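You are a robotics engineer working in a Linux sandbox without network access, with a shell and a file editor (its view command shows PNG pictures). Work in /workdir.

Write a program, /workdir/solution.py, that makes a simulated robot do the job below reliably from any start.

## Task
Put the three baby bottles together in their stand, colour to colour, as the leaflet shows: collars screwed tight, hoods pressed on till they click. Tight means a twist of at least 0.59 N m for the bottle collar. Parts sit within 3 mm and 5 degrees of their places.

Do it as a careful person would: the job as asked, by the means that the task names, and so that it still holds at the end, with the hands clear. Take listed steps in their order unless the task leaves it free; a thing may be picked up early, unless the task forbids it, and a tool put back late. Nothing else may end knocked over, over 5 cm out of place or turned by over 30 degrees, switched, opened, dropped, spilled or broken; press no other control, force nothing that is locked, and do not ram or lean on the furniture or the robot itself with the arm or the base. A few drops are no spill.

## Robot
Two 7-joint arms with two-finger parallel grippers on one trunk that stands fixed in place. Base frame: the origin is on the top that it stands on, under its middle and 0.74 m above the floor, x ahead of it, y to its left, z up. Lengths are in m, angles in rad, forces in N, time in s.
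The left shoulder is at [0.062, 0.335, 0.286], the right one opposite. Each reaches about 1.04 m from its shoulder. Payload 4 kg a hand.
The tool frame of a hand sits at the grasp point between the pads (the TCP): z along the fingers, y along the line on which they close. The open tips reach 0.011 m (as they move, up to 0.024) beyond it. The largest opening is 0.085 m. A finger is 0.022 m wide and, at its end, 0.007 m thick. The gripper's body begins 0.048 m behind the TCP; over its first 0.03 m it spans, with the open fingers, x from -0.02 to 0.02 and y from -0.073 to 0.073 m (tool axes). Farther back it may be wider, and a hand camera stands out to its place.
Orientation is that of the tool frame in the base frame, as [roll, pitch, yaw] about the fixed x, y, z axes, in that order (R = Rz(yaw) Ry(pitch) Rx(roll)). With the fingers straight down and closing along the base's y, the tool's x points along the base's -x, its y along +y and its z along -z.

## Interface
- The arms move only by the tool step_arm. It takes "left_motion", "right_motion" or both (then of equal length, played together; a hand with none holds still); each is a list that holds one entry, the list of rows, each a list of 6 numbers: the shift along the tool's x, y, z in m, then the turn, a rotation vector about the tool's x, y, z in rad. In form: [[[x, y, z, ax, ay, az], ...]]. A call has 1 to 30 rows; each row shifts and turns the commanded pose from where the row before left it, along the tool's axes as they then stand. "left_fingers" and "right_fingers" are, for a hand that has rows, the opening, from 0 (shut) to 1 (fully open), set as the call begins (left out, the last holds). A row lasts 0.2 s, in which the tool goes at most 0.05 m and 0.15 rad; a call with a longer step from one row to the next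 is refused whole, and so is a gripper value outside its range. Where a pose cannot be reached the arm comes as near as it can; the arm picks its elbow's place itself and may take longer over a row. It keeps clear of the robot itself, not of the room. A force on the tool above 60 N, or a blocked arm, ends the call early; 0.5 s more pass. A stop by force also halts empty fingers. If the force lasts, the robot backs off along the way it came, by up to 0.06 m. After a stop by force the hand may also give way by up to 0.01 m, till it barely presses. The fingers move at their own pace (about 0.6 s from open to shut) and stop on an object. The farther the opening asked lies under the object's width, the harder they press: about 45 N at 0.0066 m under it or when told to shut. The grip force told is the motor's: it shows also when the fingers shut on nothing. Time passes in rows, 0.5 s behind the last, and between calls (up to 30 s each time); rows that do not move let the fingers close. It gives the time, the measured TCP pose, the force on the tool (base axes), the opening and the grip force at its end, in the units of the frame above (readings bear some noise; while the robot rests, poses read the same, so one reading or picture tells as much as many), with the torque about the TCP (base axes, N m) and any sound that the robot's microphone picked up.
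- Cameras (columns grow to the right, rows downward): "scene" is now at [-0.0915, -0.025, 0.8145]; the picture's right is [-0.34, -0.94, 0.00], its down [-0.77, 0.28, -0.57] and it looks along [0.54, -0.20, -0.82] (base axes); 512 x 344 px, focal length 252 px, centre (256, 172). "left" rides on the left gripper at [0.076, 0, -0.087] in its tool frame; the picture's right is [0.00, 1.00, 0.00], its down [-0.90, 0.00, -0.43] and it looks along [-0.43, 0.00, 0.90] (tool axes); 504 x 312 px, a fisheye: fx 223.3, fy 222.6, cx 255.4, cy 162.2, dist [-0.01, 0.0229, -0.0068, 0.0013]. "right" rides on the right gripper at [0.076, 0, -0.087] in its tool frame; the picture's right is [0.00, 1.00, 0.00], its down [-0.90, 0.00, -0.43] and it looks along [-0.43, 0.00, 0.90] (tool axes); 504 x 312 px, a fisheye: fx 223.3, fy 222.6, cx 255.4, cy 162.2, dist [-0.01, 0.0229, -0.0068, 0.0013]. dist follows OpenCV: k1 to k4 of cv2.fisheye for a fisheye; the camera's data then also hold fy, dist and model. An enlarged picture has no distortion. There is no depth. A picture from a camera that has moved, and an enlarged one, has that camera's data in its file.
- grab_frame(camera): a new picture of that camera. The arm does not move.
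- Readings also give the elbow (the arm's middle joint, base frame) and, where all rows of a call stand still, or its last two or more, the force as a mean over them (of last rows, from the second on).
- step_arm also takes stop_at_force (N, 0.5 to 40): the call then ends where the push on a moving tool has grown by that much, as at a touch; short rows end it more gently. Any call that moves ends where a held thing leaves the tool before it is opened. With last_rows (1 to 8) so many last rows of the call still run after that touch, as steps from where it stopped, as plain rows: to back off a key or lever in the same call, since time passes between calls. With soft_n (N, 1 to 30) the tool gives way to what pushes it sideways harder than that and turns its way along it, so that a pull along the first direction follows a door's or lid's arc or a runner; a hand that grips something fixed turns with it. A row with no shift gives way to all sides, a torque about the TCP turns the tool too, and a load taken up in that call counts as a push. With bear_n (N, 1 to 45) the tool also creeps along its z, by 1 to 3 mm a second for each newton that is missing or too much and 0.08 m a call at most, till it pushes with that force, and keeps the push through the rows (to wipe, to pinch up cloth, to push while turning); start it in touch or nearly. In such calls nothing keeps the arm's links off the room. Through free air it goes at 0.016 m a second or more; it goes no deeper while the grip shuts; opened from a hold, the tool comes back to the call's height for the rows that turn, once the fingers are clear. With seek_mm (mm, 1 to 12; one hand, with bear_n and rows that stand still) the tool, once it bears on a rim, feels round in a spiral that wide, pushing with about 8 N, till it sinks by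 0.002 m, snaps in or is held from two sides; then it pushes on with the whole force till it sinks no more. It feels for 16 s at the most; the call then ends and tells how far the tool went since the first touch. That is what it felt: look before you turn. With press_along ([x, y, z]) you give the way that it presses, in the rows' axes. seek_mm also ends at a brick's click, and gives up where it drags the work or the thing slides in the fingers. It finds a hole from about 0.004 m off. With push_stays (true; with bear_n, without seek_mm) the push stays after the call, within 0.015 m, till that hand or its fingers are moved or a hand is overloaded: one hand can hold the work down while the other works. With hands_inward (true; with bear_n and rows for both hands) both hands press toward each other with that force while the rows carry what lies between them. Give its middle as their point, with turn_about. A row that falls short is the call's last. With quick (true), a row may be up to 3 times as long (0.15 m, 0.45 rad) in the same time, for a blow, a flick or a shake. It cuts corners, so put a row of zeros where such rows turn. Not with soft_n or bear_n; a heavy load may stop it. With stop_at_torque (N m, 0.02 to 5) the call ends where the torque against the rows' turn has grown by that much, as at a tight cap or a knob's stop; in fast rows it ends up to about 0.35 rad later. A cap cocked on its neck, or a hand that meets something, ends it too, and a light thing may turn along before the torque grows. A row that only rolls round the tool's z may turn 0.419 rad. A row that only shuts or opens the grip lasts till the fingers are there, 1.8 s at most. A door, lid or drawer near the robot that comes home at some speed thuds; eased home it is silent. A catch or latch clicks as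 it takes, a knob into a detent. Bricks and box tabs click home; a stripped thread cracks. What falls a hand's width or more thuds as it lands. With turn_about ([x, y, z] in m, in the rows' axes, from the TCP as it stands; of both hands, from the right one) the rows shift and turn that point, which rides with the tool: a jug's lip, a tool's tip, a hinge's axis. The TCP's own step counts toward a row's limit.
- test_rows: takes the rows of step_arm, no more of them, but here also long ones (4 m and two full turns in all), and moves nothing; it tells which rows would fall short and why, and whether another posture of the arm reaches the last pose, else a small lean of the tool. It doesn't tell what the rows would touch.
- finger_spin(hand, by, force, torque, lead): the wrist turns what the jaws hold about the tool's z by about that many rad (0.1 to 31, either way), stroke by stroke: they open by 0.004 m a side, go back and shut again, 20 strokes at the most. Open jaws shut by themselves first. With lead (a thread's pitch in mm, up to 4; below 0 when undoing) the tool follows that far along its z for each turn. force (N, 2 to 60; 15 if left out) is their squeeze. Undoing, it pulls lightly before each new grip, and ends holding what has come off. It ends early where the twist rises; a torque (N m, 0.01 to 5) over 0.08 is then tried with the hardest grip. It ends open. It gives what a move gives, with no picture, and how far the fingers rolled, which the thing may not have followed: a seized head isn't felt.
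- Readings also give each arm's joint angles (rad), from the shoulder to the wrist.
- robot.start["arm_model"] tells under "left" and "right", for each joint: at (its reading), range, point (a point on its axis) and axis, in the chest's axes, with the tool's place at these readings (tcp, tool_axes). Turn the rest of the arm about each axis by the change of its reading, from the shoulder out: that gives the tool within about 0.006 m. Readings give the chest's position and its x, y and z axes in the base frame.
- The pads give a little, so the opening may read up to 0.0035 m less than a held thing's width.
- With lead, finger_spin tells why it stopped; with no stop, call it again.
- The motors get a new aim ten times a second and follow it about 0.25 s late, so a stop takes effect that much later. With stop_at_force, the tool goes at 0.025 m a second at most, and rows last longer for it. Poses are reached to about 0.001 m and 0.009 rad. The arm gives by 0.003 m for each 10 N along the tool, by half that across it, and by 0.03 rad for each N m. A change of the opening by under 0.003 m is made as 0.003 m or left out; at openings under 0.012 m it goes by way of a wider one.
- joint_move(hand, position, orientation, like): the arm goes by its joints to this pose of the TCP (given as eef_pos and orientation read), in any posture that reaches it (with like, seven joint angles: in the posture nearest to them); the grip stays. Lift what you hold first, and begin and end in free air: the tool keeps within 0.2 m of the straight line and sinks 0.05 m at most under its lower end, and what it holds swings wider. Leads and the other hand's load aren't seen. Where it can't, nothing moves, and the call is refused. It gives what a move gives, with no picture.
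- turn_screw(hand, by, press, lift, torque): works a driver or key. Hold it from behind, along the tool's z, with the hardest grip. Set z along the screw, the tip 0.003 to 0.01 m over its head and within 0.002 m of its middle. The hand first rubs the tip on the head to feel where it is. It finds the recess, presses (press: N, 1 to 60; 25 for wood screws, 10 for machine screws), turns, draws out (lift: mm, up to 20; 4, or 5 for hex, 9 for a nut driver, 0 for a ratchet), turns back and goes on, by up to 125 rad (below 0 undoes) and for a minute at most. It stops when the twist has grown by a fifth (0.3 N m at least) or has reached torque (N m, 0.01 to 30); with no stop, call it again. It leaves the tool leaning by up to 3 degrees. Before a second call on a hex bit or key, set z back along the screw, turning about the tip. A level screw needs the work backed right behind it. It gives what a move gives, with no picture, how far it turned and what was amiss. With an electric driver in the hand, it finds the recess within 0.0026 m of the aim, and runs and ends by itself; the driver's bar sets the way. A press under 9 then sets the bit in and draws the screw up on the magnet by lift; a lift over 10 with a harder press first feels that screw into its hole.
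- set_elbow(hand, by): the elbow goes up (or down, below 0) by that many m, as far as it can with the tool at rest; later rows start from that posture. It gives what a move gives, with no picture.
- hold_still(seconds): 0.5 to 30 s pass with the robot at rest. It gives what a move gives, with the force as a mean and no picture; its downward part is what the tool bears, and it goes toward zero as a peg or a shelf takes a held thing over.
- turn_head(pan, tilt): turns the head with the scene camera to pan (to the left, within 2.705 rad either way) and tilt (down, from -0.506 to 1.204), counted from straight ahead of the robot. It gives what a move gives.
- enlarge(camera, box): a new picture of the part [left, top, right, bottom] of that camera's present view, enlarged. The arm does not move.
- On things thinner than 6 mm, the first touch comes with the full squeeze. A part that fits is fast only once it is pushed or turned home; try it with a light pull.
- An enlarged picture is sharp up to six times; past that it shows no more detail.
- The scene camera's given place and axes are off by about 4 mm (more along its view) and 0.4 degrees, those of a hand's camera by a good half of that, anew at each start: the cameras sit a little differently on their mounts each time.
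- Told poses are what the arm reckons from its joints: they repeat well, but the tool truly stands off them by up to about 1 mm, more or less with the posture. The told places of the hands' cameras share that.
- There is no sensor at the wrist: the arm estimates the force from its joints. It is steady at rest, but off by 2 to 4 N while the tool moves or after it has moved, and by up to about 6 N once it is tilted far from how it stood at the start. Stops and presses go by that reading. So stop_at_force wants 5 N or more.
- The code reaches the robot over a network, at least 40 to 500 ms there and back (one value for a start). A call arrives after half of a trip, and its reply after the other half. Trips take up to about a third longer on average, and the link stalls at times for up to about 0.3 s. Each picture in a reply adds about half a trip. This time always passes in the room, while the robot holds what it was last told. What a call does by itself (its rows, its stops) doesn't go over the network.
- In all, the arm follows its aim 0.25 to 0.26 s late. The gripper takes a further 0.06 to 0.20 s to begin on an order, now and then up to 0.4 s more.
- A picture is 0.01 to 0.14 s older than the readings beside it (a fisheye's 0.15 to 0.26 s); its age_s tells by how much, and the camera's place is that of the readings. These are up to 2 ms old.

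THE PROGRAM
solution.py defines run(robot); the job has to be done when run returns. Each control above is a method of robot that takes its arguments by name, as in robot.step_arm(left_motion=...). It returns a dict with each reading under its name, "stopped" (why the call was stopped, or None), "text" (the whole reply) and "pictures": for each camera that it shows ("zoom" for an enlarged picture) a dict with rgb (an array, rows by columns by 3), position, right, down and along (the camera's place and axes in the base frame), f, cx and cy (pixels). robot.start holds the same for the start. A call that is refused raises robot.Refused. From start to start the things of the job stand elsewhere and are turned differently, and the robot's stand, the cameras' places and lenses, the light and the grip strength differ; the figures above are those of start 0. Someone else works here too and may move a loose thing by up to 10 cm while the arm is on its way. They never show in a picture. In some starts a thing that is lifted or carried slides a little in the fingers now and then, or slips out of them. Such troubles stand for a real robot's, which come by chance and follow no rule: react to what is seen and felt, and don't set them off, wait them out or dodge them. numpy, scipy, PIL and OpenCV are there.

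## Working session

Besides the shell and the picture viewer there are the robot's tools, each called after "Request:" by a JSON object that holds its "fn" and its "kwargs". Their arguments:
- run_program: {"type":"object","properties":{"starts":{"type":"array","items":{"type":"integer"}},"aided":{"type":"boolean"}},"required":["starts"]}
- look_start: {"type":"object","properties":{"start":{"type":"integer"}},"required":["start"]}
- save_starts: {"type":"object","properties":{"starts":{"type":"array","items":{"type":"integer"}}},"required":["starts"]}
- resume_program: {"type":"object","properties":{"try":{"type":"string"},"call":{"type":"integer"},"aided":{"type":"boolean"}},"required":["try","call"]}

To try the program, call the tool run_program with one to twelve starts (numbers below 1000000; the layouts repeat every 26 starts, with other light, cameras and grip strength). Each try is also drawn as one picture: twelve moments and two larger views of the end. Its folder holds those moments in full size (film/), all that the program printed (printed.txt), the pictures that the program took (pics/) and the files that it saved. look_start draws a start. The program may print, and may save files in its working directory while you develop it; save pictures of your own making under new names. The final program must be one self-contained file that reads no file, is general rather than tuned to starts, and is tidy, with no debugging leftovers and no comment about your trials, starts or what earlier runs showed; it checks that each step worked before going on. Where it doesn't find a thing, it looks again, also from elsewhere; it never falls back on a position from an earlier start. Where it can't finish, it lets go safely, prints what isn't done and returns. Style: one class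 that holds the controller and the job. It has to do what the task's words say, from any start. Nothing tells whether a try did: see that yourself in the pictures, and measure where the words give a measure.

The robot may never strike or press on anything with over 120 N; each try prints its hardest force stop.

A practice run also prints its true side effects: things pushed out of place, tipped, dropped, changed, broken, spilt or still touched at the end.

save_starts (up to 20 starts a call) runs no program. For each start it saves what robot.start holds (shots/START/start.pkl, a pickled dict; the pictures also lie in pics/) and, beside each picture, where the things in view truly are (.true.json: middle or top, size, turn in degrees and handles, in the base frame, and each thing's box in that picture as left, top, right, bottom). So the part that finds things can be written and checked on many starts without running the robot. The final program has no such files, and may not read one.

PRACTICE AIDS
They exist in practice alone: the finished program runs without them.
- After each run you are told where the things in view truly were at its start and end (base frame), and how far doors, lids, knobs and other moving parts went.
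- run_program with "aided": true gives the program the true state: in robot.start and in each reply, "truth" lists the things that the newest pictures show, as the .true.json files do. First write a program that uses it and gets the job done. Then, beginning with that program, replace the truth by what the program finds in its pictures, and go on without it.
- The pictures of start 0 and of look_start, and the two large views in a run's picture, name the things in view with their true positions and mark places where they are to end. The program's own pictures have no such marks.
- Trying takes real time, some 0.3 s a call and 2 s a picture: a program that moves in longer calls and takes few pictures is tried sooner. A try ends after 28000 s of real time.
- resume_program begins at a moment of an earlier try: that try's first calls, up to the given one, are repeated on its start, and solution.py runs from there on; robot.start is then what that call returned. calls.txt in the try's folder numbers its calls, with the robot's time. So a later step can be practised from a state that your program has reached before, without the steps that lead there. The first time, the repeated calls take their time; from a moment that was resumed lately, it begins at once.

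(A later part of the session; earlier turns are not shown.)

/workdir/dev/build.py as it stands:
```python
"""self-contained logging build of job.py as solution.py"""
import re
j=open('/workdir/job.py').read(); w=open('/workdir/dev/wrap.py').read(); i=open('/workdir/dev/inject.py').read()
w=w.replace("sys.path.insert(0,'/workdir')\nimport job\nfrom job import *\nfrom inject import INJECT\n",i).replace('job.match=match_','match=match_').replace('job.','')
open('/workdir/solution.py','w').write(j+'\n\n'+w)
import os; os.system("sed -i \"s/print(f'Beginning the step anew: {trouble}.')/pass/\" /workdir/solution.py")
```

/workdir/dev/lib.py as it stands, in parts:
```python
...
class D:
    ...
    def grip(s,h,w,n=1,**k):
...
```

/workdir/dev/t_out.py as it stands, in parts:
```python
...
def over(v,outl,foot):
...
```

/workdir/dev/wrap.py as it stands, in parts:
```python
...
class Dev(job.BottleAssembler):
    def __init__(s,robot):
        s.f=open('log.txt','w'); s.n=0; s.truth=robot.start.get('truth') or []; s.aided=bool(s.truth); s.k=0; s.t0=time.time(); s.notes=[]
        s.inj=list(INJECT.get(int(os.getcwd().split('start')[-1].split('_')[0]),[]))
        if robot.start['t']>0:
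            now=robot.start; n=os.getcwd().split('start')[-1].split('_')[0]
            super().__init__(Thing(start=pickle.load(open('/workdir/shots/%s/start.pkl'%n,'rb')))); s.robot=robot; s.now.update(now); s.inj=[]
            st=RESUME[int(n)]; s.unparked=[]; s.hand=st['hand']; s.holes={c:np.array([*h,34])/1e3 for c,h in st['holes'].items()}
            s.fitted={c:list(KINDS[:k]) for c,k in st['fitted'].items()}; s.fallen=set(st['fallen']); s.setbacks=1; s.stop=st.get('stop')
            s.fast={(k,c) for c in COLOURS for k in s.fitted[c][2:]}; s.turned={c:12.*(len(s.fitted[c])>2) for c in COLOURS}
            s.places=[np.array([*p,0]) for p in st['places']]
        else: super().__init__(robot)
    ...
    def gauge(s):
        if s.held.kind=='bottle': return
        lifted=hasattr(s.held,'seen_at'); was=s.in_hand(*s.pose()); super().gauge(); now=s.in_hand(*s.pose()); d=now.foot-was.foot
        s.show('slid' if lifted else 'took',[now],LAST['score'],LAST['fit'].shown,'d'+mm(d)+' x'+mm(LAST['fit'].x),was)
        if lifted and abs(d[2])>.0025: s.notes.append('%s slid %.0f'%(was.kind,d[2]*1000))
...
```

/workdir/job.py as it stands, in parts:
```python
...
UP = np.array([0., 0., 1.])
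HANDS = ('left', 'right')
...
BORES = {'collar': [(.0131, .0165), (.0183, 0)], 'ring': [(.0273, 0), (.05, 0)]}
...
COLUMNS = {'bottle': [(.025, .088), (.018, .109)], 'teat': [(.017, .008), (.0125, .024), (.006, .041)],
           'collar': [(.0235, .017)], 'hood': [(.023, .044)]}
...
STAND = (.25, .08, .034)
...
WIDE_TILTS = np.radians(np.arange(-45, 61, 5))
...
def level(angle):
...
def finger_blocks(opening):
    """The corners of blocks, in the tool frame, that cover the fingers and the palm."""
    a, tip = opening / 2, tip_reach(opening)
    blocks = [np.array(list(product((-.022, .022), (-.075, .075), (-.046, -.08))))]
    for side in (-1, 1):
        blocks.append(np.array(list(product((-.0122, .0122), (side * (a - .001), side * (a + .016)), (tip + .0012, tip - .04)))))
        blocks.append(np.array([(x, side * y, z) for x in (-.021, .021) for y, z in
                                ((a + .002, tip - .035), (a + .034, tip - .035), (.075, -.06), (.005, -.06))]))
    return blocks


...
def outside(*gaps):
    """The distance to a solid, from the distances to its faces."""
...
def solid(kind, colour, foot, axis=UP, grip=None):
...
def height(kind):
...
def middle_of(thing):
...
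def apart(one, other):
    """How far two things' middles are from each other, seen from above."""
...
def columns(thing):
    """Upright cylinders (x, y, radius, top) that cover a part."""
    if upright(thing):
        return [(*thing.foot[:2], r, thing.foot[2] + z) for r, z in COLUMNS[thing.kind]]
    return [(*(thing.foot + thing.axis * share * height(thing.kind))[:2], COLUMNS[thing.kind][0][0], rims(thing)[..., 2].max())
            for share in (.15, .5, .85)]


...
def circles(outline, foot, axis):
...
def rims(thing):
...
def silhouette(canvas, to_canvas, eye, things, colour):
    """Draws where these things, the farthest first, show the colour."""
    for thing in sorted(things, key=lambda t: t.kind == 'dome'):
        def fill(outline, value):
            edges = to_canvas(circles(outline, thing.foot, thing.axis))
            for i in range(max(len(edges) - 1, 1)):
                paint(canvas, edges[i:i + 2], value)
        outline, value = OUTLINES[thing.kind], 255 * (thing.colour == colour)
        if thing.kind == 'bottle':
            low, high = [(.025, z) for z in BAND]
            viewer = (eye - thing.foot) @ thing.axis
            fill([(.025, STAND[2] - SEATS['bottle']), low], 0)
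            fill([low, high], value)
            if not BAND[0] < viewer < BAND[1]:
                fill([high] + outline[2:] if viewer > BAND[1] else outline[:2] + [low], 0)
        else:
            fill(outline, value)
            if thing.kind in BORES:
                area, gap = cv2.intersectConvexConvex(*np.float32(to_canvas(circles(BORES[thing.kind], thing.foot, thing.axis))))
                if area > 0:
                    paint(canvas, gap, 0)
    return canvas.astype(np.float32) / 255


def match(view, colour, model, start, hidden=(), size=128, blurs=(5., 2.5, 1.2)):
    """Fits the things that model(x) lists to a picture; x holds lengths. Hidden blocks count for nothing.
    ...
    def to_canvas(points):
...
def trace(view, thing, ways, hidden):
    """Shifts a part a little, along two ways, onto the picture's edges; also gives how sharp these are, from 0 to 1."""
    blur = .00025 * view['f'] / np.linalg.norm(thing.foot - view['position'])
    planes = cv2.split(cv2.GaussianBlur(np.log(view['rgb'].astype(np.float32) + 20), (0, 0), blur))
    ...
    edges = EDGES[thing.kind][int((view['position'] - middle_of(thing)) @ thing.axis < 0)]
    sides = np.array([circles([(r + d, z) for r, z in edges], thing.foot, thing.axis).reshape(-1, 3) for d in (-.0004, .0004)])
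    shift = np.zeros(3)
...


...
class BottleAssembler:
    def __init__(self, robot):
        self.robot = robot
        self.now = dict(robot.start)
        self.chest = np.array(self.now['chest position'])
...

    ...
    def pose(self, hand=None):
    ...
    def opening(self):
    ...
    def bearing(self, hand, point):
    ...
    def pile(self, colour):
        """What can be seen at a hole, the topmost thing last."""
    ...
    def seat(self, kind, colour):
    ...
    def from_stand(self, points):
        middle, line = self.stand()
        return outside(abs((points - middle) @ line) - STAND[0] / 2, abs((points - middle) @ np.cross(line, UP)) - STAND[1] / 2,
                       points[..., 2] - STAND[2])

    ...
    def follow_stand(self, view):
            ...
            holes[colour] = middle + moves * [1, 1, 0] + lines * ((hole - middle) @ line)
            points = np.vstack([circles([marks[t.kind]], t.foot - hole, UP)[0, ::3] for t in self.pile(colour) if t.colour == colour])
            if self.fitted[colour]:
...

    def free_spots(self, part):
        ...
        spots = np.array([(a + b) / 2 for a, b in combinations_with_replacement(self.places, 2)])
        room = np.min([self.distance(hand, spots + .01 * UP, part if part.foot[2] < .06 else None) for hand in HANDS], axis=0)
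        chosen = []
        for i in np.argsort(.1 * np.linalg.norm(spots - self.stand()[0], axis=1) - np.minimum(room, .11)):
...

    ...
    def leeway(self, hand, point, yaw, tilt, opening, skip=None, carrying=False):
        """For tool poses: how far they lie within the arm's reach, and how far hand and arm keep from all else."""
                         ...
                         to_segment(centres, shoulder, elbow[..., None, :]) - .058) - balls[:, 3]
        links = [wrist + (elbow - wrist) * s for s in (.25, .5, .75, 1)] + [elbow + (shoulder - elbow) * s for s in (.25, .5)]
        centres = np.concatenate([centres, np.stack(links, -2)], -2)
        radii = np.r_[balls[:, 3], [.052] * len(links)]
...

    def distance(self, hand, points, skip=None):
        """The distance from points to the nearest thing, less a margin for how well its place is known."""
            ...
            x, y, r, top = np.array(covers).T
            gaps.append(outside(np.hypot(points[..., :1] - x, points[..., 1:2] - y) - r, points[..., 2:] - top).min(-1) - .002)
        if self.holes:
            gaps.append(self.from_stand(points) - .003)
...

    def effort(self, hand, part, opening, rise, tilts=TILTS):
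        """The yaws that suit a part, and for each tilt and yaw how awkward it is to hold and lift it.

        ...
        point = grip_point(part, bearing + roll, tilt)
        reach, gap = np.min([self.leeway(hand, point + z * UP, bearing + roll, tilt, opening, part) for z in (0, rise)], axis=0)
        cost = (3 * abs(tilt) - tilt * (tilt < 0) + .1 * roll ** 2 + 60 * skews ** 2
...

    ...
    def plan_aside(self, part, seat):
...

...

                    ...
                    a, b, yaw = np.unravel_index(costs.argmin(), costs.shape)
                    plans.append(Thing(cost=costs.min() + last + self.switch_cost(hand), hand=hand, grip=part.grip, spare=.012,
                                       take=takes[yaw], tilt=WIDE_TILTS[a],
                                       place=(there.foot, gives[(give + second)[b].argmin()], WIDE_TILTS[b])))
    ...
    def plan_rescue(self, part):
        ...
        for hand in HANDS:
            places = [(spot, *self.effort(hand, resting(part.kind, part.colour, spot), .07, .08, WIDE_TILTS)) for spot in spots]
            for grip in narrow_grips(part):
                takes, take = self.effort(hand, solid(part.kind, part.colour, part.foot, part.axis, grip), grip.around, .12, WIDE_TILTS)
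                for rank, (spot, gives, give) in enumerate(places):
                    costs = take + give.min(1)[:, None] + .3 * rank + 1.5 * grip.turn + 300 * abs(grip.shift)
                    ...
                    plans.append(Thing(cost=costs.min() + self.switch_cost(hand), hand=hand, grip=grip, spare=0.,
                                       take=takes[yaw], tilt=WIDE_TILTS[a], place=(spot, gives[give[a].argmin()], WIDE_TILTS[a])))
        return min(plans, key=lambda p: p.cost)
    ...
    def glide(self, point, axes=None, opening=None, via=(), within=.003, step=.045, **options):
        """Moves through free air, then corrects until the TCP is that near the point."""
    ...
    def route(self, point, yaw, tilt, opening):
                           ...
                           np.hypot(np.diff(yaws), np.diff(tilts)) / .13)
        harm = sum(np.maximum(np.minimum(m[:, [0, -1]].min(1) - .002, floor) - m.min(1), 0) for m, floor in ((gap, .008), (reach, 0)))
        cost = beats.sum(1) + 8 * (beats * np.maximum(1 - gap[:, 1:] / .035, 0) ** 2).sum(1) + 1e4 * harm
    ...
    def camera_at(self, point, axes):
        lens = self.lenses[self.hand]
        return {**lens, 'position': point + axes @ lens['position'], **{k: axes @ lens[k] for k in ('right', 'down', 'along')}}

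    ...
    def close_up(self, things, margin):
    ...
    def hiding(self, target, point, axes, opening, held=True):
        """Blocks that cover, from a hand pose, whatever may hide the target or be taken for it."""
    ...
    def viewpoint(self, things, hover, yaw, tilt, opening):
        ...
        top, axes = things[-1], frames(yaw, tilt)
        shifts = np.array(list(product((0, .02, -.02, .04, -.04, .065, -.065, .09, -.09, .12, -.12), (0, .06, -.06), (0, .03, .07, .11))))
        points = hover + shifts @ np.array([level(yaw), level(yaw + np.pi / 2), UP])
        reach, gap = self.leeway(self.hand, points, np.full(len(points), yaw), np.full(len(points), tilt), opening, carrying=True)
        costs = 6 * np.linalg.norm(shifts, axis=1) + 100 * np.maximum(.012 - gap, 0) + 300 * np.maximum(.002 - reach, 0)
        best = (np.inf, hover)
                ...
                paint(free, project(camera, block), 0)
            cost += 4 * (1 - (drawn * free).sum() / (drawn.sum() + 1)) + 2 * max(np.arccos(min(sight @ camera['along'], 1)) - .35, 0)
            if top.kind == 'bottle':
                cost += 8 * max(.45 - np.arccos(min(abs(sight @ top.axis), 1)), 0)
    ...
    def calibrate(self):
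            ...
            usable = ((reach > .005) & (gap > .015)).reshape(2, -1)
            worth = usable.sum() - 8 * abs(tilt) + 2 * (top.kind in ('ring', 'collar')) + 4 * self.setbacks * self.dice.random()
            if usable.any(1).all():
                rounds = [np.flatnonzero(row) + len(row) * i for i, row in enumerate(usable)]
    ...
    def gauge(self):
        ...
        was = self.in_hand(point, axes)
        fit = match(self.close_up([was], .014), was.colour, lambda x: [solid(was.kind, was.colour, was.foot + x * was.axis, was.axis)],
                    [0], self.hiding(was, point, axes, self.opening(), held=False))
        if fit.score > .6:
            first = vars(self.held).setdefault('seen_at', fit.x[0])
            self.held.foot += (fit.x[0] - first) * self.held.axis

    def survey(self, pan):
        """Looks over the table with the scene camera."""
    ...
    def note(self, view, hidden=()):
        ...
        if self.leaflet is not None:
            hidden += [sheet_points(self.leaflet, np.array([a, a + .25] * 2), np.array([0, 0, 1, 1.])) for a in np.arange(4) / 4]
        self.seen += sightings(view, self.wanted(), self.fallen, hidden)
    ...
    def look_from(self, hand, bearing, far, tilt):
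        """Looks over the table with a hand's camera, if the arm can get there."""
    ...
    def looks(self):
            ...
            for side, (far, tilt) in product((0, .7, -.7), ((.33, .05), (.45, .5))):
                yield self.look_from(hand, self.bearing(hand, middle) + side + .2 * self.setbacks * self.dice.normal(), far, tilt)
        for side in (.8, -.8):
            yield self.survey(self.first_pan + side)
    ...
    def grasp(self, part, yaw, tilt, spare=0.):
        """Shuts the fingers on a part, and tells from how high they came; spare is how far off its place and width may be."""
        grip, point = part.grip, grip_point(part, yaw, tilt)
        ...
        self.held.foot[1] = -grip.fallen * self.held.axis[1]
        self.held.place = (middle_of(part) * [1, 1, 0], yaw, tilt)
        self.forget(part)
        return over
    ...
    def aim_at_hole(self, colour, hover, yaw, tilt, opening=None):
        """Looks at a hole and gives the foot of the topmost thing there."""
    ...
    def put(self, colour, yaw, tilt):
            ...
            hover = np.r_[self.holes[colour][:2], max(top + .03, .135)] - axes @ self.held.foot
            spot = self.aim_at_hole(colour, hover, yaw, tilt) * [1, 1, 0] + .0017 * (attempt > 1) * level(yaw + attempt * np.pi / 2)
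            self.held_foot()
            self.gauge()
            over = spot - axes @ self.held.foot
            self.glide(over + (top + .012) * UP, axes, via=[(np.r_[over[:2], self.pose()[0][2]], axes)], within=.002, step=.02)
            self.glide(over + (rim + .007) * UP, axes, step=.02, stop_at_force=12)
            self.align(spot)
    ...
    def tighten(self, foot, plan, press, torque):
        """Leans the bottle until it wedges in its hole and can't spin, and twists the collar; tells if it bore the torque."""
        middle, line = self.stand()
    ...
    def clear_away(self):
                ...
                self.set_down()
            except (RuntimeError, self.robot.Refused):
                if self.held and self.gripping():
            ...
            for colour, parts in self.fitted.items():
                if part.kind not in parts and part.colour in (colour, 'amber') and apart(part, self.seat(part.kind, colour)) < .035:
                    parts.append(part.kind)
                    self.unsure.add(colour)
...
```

```bash
cd /workdir && cp job.py /tmp/before.py && python - <<'E'
s=open('job.py').read()
def rep(a,b):
    global s
    assert s.count(a)==1,(s.count(a),a); s=s.replace(a,b)
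def brk(before,after,indent):
    rep(before+' '+after, before+'\n'+' '*indent+after)
brk("(side * (a - .001), side * (a + .016)),","(tip + .0012",44)
brk("COLUMNS[thing.kind][0][0], rims(thing)[..., 2].max())\n","           for share",0) if 0 else None
rep("""    return [(*(thing.foot + thing.axis * share * height(thing.kind))[:2], COLUMNS[thing.kind][0][0], rims(thing)[..., 2].max())
            for share in (.15, .5, .85)]""","""    radius, top = COLUMNS[thing.kind][0][0], rims(thing)[..., 2].max()
    return [(*(thing.foot + thing.axis * share * height(thing.kind))[:2], radius, top) for share in (.15, .5, .85)]""")
rep("""                area, gap = cv2.intersectConvexConvex(*np.float32(to_canvas(circles(BORES[thing.kind], thing.foot, thing.axis))))
""","""                bores = to_canvas(circles(BORES[thing.kind], thing.foot, thing.axis))
                area, gap = cv2.intersectConvexConvex(*np.float32(bores))
""")
brk("thing.foot, thing.axis).reshape(-1, 3)","for d in (-.0004",22)
rep("""        return outside(abs((points - middle) @ line) - STAND[0] / 2, abs((points - middle) @ np.cross(line, UP)) - STAND[1] / 2,
                       points[..., 2] - STAND[2])""","""        along, across = (points - middle) @ line, (points - middle) @ np.cross(line, UP)
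        return outside(abs(along) - STAND[0] / 2, abs(across) - STAND[1] / 2, points[..., 2] - STAND[2])""")
brk("t.foot - hole, UP)[0, ::3]","for t in self.pile(colour)",32)
rep("""        room = np.min([self.distance(hand, spots + .01 * UP, part if part.foot[2] < .06 else None) for hand in HANDS], axis=0)
""","""        leaving = part if part.foot[2] < .06 else None
        room = np.min([self.distance(hand, spots + .01 * UP, leaving) for hand in HANDS], axis=0)
""")
rep("""for s in (.25, .5, .75, 1)] + [elbow""","""for s in (.25, .5, .75, 1)]
        links += [elbow""")
rep("""            gaps.append(outside(np.hypot(points[..., :1] - x, points[..., 1:2] - y) - r, points[..., 2:] - top).min(-1) - .002)
""","""            beside = np.hypot(points[..., :1] - x, points[..., 1:2] - y) - r
            gaps.append(outside(beside, points[..., 2:] - top).min(-1) - .002)
""")
brk("bearing + roll, tilt, opening, part)","for z in (0, rise)]",29)
rep("""hand=hand, grip=part.grip, spare=.012,
                                       take=takes[yaw], tilt=WIDE_TILTS[a],""","""hand=hand, grip=part.grip,
                                       spare=.012, take=takes[yaw], tilt=WIDE_TILTS[a],""")
brk(".07, .08, WIDE_TILTS))","for spot in spots]",22)
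rep("""                takes, take = self.effort(hand, solid(part.kind, part.colour, part.foot, part.axis, grip), grip.around, .12, WIDE_TILTS)
""","""                gripped = solid(part.kind, part.colour, part.foot, part.axis, grip)
                takes, take = self.effort(hand, gripped, grip.around, .12, WIDE_TILTS)
""")
brk("take=takes[yaw], tilt=WIDE_TILTS[a],","place=(spot, gives[give[a]",39)
brk("floor) - m.min(1), 0)","for m, floor in",19)
brk("point + axes @ lens['position'],","**{k: axes @ lens[k]",16)
rep("""        shifts = np.array(list(product((0, .02, -.02, .04, -.04, .065, -.065, .09, -.09, .12, -.12), (0, .06, -.06), (0, .03, .07, .11))))
""","""        forward = (0, .02, -.02, .04, -.04, .065, -.065, .09, -.09, .12, -.12)
        shifts = np.array(list(product(forward, (0, .06, -.06), (0, .03, .07, .11))))
""")
rep("""        reach, gap = self.leeway(self.hand, points, np.full(len(points), yaw), np.full(len(points), tilt), opening, carrying=True)
""","""        yaws, tilts = np.full(len(points), yaw), np.full(len(points), tilt)
        reach, gap = self.leeway(self.hand, points, yaws, tilts, opening, carrying=True)
""")
rep("""(drawn.sum() + 1)) + 2 * max(np.arccos""","""(drawn.sum() + 1))
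            cost += 2 * max(np.arccos""")
rep("""('ring', 'collar')) + 4 * self.setbacks""","""('ring', 'collar'))
            worth += 4 * self.setbacks""")
rep("""        fit = match(self.close_up([was], .014), was.colour, lambda x: [solid(was.kind, was.colour, was.foot + x * was.axis, was.axis)],
                    [0], self.hiding(was, point, axes, self.opening(), held=False))
""","""
        def slid(x):
            return [solid(was.kind, was.colour, was.foot + x * was.axis, was.axis)]

        hidden = self.hiding(was, point, axes, self.opening(), held=False)
        fit = match(self.close_up([was], .014), was.colour, slid, [0], hidden)
""")
rep("""        if fit.score > .6:
            first = vars(self.held).setdefault('seen_at', fit.x[0])
            self.held.foot += (fit.x[0] - first) * self.held.axis
""","""        if fit.score > .6:
            if self.held.seen_at is None:
                self.held.seen_at = fit.x[0]
            self.held.foot += (fit.x[0] - self.held.seen_at) * self.held.axis
""")
rep("""        self.held.place = (middle_of(part) * [1, 1, 0], yaw, tilt)
""","""        self.held.place, self.held.seen_at = (middle_of(part) * [1, 1, 0], yaw, tilt), None
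""")
brk("np.array([0, 0, 1, 1.]))","for a in np.arange(4) / 4]",23)
rep("""                yield self.look_from(hand, self.bearing(hand, middle) + side + .2 * self.setbacks * self.dice.normal(), far, tilt)
""","""                bearing = self.bearing(hand, middle) + side + .2 * self.setbacks * self.dice.normal()
                yield self.look_from(hand, bearing, far, tilt)
""")
rep('''"""Shuts the fingers on a part, and tells from how high they came; spare is how far off its place and width may be."""''',
    '''"""Shuts the fingers on a part and tells from how high they came; spare allows for errors in place and width."""''')
rep("""            spot = self.aim_at_hole(colour, hover, yaw, tilt) * [1, 1, 0] + .0017 * (attempt > 1) * level(yaw + attempt * np.pi / 2)
""","""            offset = .0017 * (attempt > 1) * level(yaw + attempt * np.pi / 2)
            spot = self.aim_at_hole(colour, hover, yaw, tilt) * [1, 1, 0] + offset
""")
rep("""            self.glide(over + (top + .012) * UP, axes, via=[(np.r_[over[:2], self.pose()[0][2]], axes)], within=.002, step=.02)
""","""            corner = (np.r_[over[:2], self.pose()[0][2]], axes)
            self.glide(over + (top + .012) * UP, axes, via=[corner], within=.002, step=.02)
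""")
rep('''"""Leans the bottle until it wedges in its hole and can't spin, and twists the collar; tells if it bore the torque."""''',
    '''"""Leans the bottle until it wedges in its hole, and twists the collar; tells if that bore the torque."""''')
rep("""                if part.kind not in parts and part.colour in (colour, 'amber') and apart(part, self.seat(part.kind, colour)) < .035:
""","""                belongs = part.kind not in parts and part.colour in (colour, 'amber')
                if belongs and apart(part, self.seat(part.kind, colour)) < .035:
""")
open('job.py','w').write(s)
E
awk 'length>125{print NR": "$0}' job.py; python -c "import ast;ast.parse(open('job.py').read())" && diff /tmp/before.py job.py | grep '^>' | cut -c1-135 | head -70
sed -i "s/lifted=hasattr(s.held,'seen_at')/lifted=s.held.seen_at is not None/" dev/wrap.py
python - <<'E'
import ast,collections
t=ast.parse(open('/workdir/job.py').read())
names=collections.Counter(n.id for n in ast.walk(t) if isinstance(n,ast.Name) and isinstance(n.ctx,ast.Load))
attrs=collections.Counter(n.attr for n in ast.walk(t) if isinstance(n,ast.Attribute) and isinstance(n.ctx,ast.Load))
for n in ast.walk(t):
    if isinstance(n,ast.FunctionDef) and not names[n.name] and not attrs[n.name]: print('unused fn',n.name)
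    if isinstance(n,ast.Name) and isinstance(n.ctx,ast.Store) and not names[n.id]: print('unused var',n.id,n.lineno)
    if isinstance(n,ast.Attribute) and isinstance(n.ctx,ast.Store) and not attrs[n.attr]: print('unused attr',n.attr,n.lineno)
    if isinstance(n,ast.alias) and not names[n.asname or n.name]: print('unused import',n.name)
    if isinstance(n,ast.FunctionDef):
        used={m.id for m in ast.walk(n) if isinstance(m,ast.Name) and isinstance(m.ctx,ast.Load)}
        for a in n.args.args:
            if a.arg not in used: print('unused arg',n.name,a.arg)
        for m in ast.walk(n):
            if isinstance(m,ast.Name) and isinstance(m.ctx,ast.Store) and m.id not in used and m.id!='_': print('unused local',n.name,m.id)
E
```

```text
>         blocks.append(np.array(list(product((-.0122, .0122), (side * (a - .001), side * (a + .016)),
>                                             (tip + .0012, tip - .04)))))
>     radius, top = COLUMNS[thing.kind][0][0], rims(thing)[..., 2].max()
>     return [(*(thing.foot + thing.axis * share * height(thing.kind))[:2], radius, top) for share in (.15, .5, .85)]
>                 bores = to_canvas(circles(BORES[thing.kind], thing.foot, thing.axis))
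>                 area, gap = cv2.intersectConvexConvex(*np.float32(bores))
>     sides = np.array([circles([(r + d, z) for r, z in edges], thing.foot, thing.axis).reshape(-1, 3)
>                       for d in (-.0004, .0004)])
>         along, across = (points - middle) @ line, (points - middle) @ np.cross(line, UP)
>         return outside(abs(along) - STAND[0] / 2, abs(across) - STAND[1] / 2, points[..., 2] - STAND[2])
>             points = np.vstack([circles([marks[t.kind]], t.foot - hole, UP)[0, ::3]
>                                 for t in self.pile(colour) if t.colour == colour])
>         leaving = part if part.foot[2] < .06 else None
>         room = np.min([self.distance(hand, spots + .01 * UP, leaving) for hand in HANDS], axis=0)
>         links = [wrist + (elbow - wrist) * s for s in (.25, .5, .75, 1)]
>         links += [elbow + (shoulder - elbow) * s for s in (.25, .5)]
>             beside = np.hypot(points[..., :1] - x, points[..., 1:2] - y) - r
>             gaps.append(outside(beside, points[..., 2:] - top).min(-1) - .002)
>         reach, gap = np.min([self.leeway(hand, point + z * UP, bearing + roll, tilt, opening, part)
>                              for z in (0, rise)], axis=0)
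>                     plans.append(Thing(cost=costs.min() + last + self.switch_cost(hand), hand=hand, grip=part.grip,
>                                        spare=.012, take=takes[yaw], tilt=WIDE_TILTS[a],
>             places = [(spot, *self.effort(hand, resting(part.kind, part.colour, spot), .07, .08, WIDE_TILTS))
>                       for spot in spots]
>                 gripped = solid(part.kind, part.colour, part.foot, part.axis, grip)
>                 takes, take = self.effort(hand, gripped, grip.around, .12, WIDE_TILTS)
>                                        take=takes[yaw], tilt=WIDE_TILTS[a],
>                                        place=(spot, gives[give[a].argmin()], WIDE_TILTS[a])))
>         harm = sum(np.maximum(np.minimum(m[:, [0, -1]].min(1) - .002, floor) - m.min(1), 0)
>                    for m, floor in ((gap, .008), (reach, 0)))
>         return {**lens, 'position': point + axes @ lens['position'],
>                 **{k: axes @ lens[k] for k in ('right', 'down', 'along')}}
>         forward = (0, .02, -.02, .04, -.04, .065, -.065, .09, -.09, .12, -.12)
>         shifts = np.array(list(product(forward, (0, .06, -.06), (0, .03, .07, .11))))
>         yaws, tilts = np.full(len(points), yaw), np.full(len(points), tilt)
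>         reach, gap = self.leeway(self.hand, points, yaws, tilts, opening, carrying=True)
>             cost += 4 * (1 - (drawn * free).sum() / (drawn.sum() + 1))
>             cost += 2 * max(np.arccos(min(sight @ camera['along'], 1)) - .35, 0)
>             worth = usable.sum() - 8 * abs(tilt) + 2 * (top.kind in ('ring', 'collar'))
>             worth += 4 * self.setbacks * self.dice.random()
> 
>         def slid(x):
>             return [solid(was.kind, was.colour, was.foot + x * was.axis, was.axis)]
> 
>         hidden = self.hiding(was, point, axes, self.opening(), held=False)
>         fit = match(self.close_up([was], .014), was.colour, slid, [0], hidden)
>             if self.held.seen_at is None:
>                 self.held.seen_at = fit.x[0]
>             self.held.foot += (fit.x[0] - self.held.seen_at) * self.held.axis
>             hidden += [sheet_points(self.leaflet, np.array([a, a + .25] * 2), np.array([0, 0, 1, 1.]))
>                        for a in np.arange(4) / 4]
>                 bearing = self.bearing(hand, middle) + side + .2 * self.setbacks * self.dice.normal()
>                 yield self.look_from(hand, bearing, far, tilt)
>         """Shuts the fingers on a part and tells from how high they came; spare allows for errors in place and width."""
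>         self.held.place, self.held.seen_at = (middle_of(part) * [1, 1, 0], yaw, tilt), None
>             offset = .0017 * (attempt > 1) * level(yaw + attempt * np.pi / 2)
>             spot = self.aim_at_hole(colour, hover, yaw, tilt) * [1, 1, 0] + offset
>             corner = (np.r_[over[:2], self.pose()[0][2]], axes)
>             self.glide(over + (top + .012) * UP, axes, via=[corner], within=.002, step=.02)
>         """Leans the bottle until it wedges in its hole, and twists the collar; tells if that bore the torque."""
>                 belongs = part.kind not in parts and part.colour in (colour, 'amber')
>                 if belongs and apart(part, self.seat(part.kind, colour)) < .035:
unused fn __init__
unused var _ 338
unused var _ 348
unused var _ 801
unused var _ 1143
unused var _ 1242
unused var _ 396
unused var _ 396
unused var _ 792
unused var _ 1042
```

```bash
cd /workdir && python - <<'E'
s=open('job.py').read()
assert s.count('except (RuntimeError, self.robot.Refused)')==3
s=s.replace('except (RuntimeError, self.robot.Refused)','except self.troubles')
a="        self.robot = robot\n"
s=s.replace(a,a+"        self.troubles = (RuntimeError, ValueError, robot.Refused)\n")
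open('job.py','w').write(s)
E
sed -i "s/super().__init__(Thing(start=/super().__init__(Thing(Refused=robot.Refused,start=/" dev/wrap.py; cat dev/inject.py | cut -c1-120; cp job.py dev/job_v7.py; python dev/build.py && python -c "import solution"
```

```text
INJECT={
 201:[('slip','teat',.015,0.),('slip','collar',.022,1.),('slip','hood',.025,2.)],
 202:[('slip','bottle',.02,1.),('slip','teat',.008,2.),('slip','hood',.01,0.)],
 203:[('off','hood',.007),('off','collar',.005),('off','teat',.005),('stand','bottle',np.array([.05,.04,0]))],
 204:[('drop','hood',.03),('drop','hood',.08),('drop','collar',.09),('drop','teat',.06)],
}

INJECT.update({
 401:[('pocket','teat',.04,.03),('pocket','teat',.04,-.035),('pocket','teat',.02,.05),('pocket','teat',.04,.02)],
 402:[('pocket','teat',.04,-.03),('pocket','teat',.035,.04),('pocket','teat',.0,.05),('pocket','collar',.04,.03),('pocke
 403:[('pocket','teat',.04,.025),('pocket','teat',.04,-.02),('pocket','hood',.04,.03),('pocket','hood',.04,-.035),('pock
 404:[('pocket','bottle',.03,.04),('pocket','bottle',.0,-.05),('pocket','teat',.04,.01),('pocket','teat',.04,-.028)],
})
INJECT.update({
 411:[('pocket','teat',.04,.02),('pocket','collar',.04,.03),('pocket','hood',.04,.03)],
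 412:[('pocket','teat',.04,-.028),('pocket','collar',.04,-.035),('pocket','hood',.04,-.035)],
 413:[('pocket','teat',.04,.01),('pocket','collar',.01,.05),('pocket','hood',.01,.05)],
 414:[('pocket','teat',.03,.04),('pocket','collar',.04,.028),('pocket','hood',.03,.042)],
})
STOP={401:'teat',404:'teat'}
RESUME={332:dict(hand='left',holes={'pink':(608,497),'blue':(553,436),'green':(499,374)},fitted=dict(pink=2,blue=2,green
  places=[(.669,.261),(.551,.08),(.62,.348),(.756,.39),(.72,.567),(.544,.273),(.471,.239),(.238,.357),(.343,.059),(.393,
```

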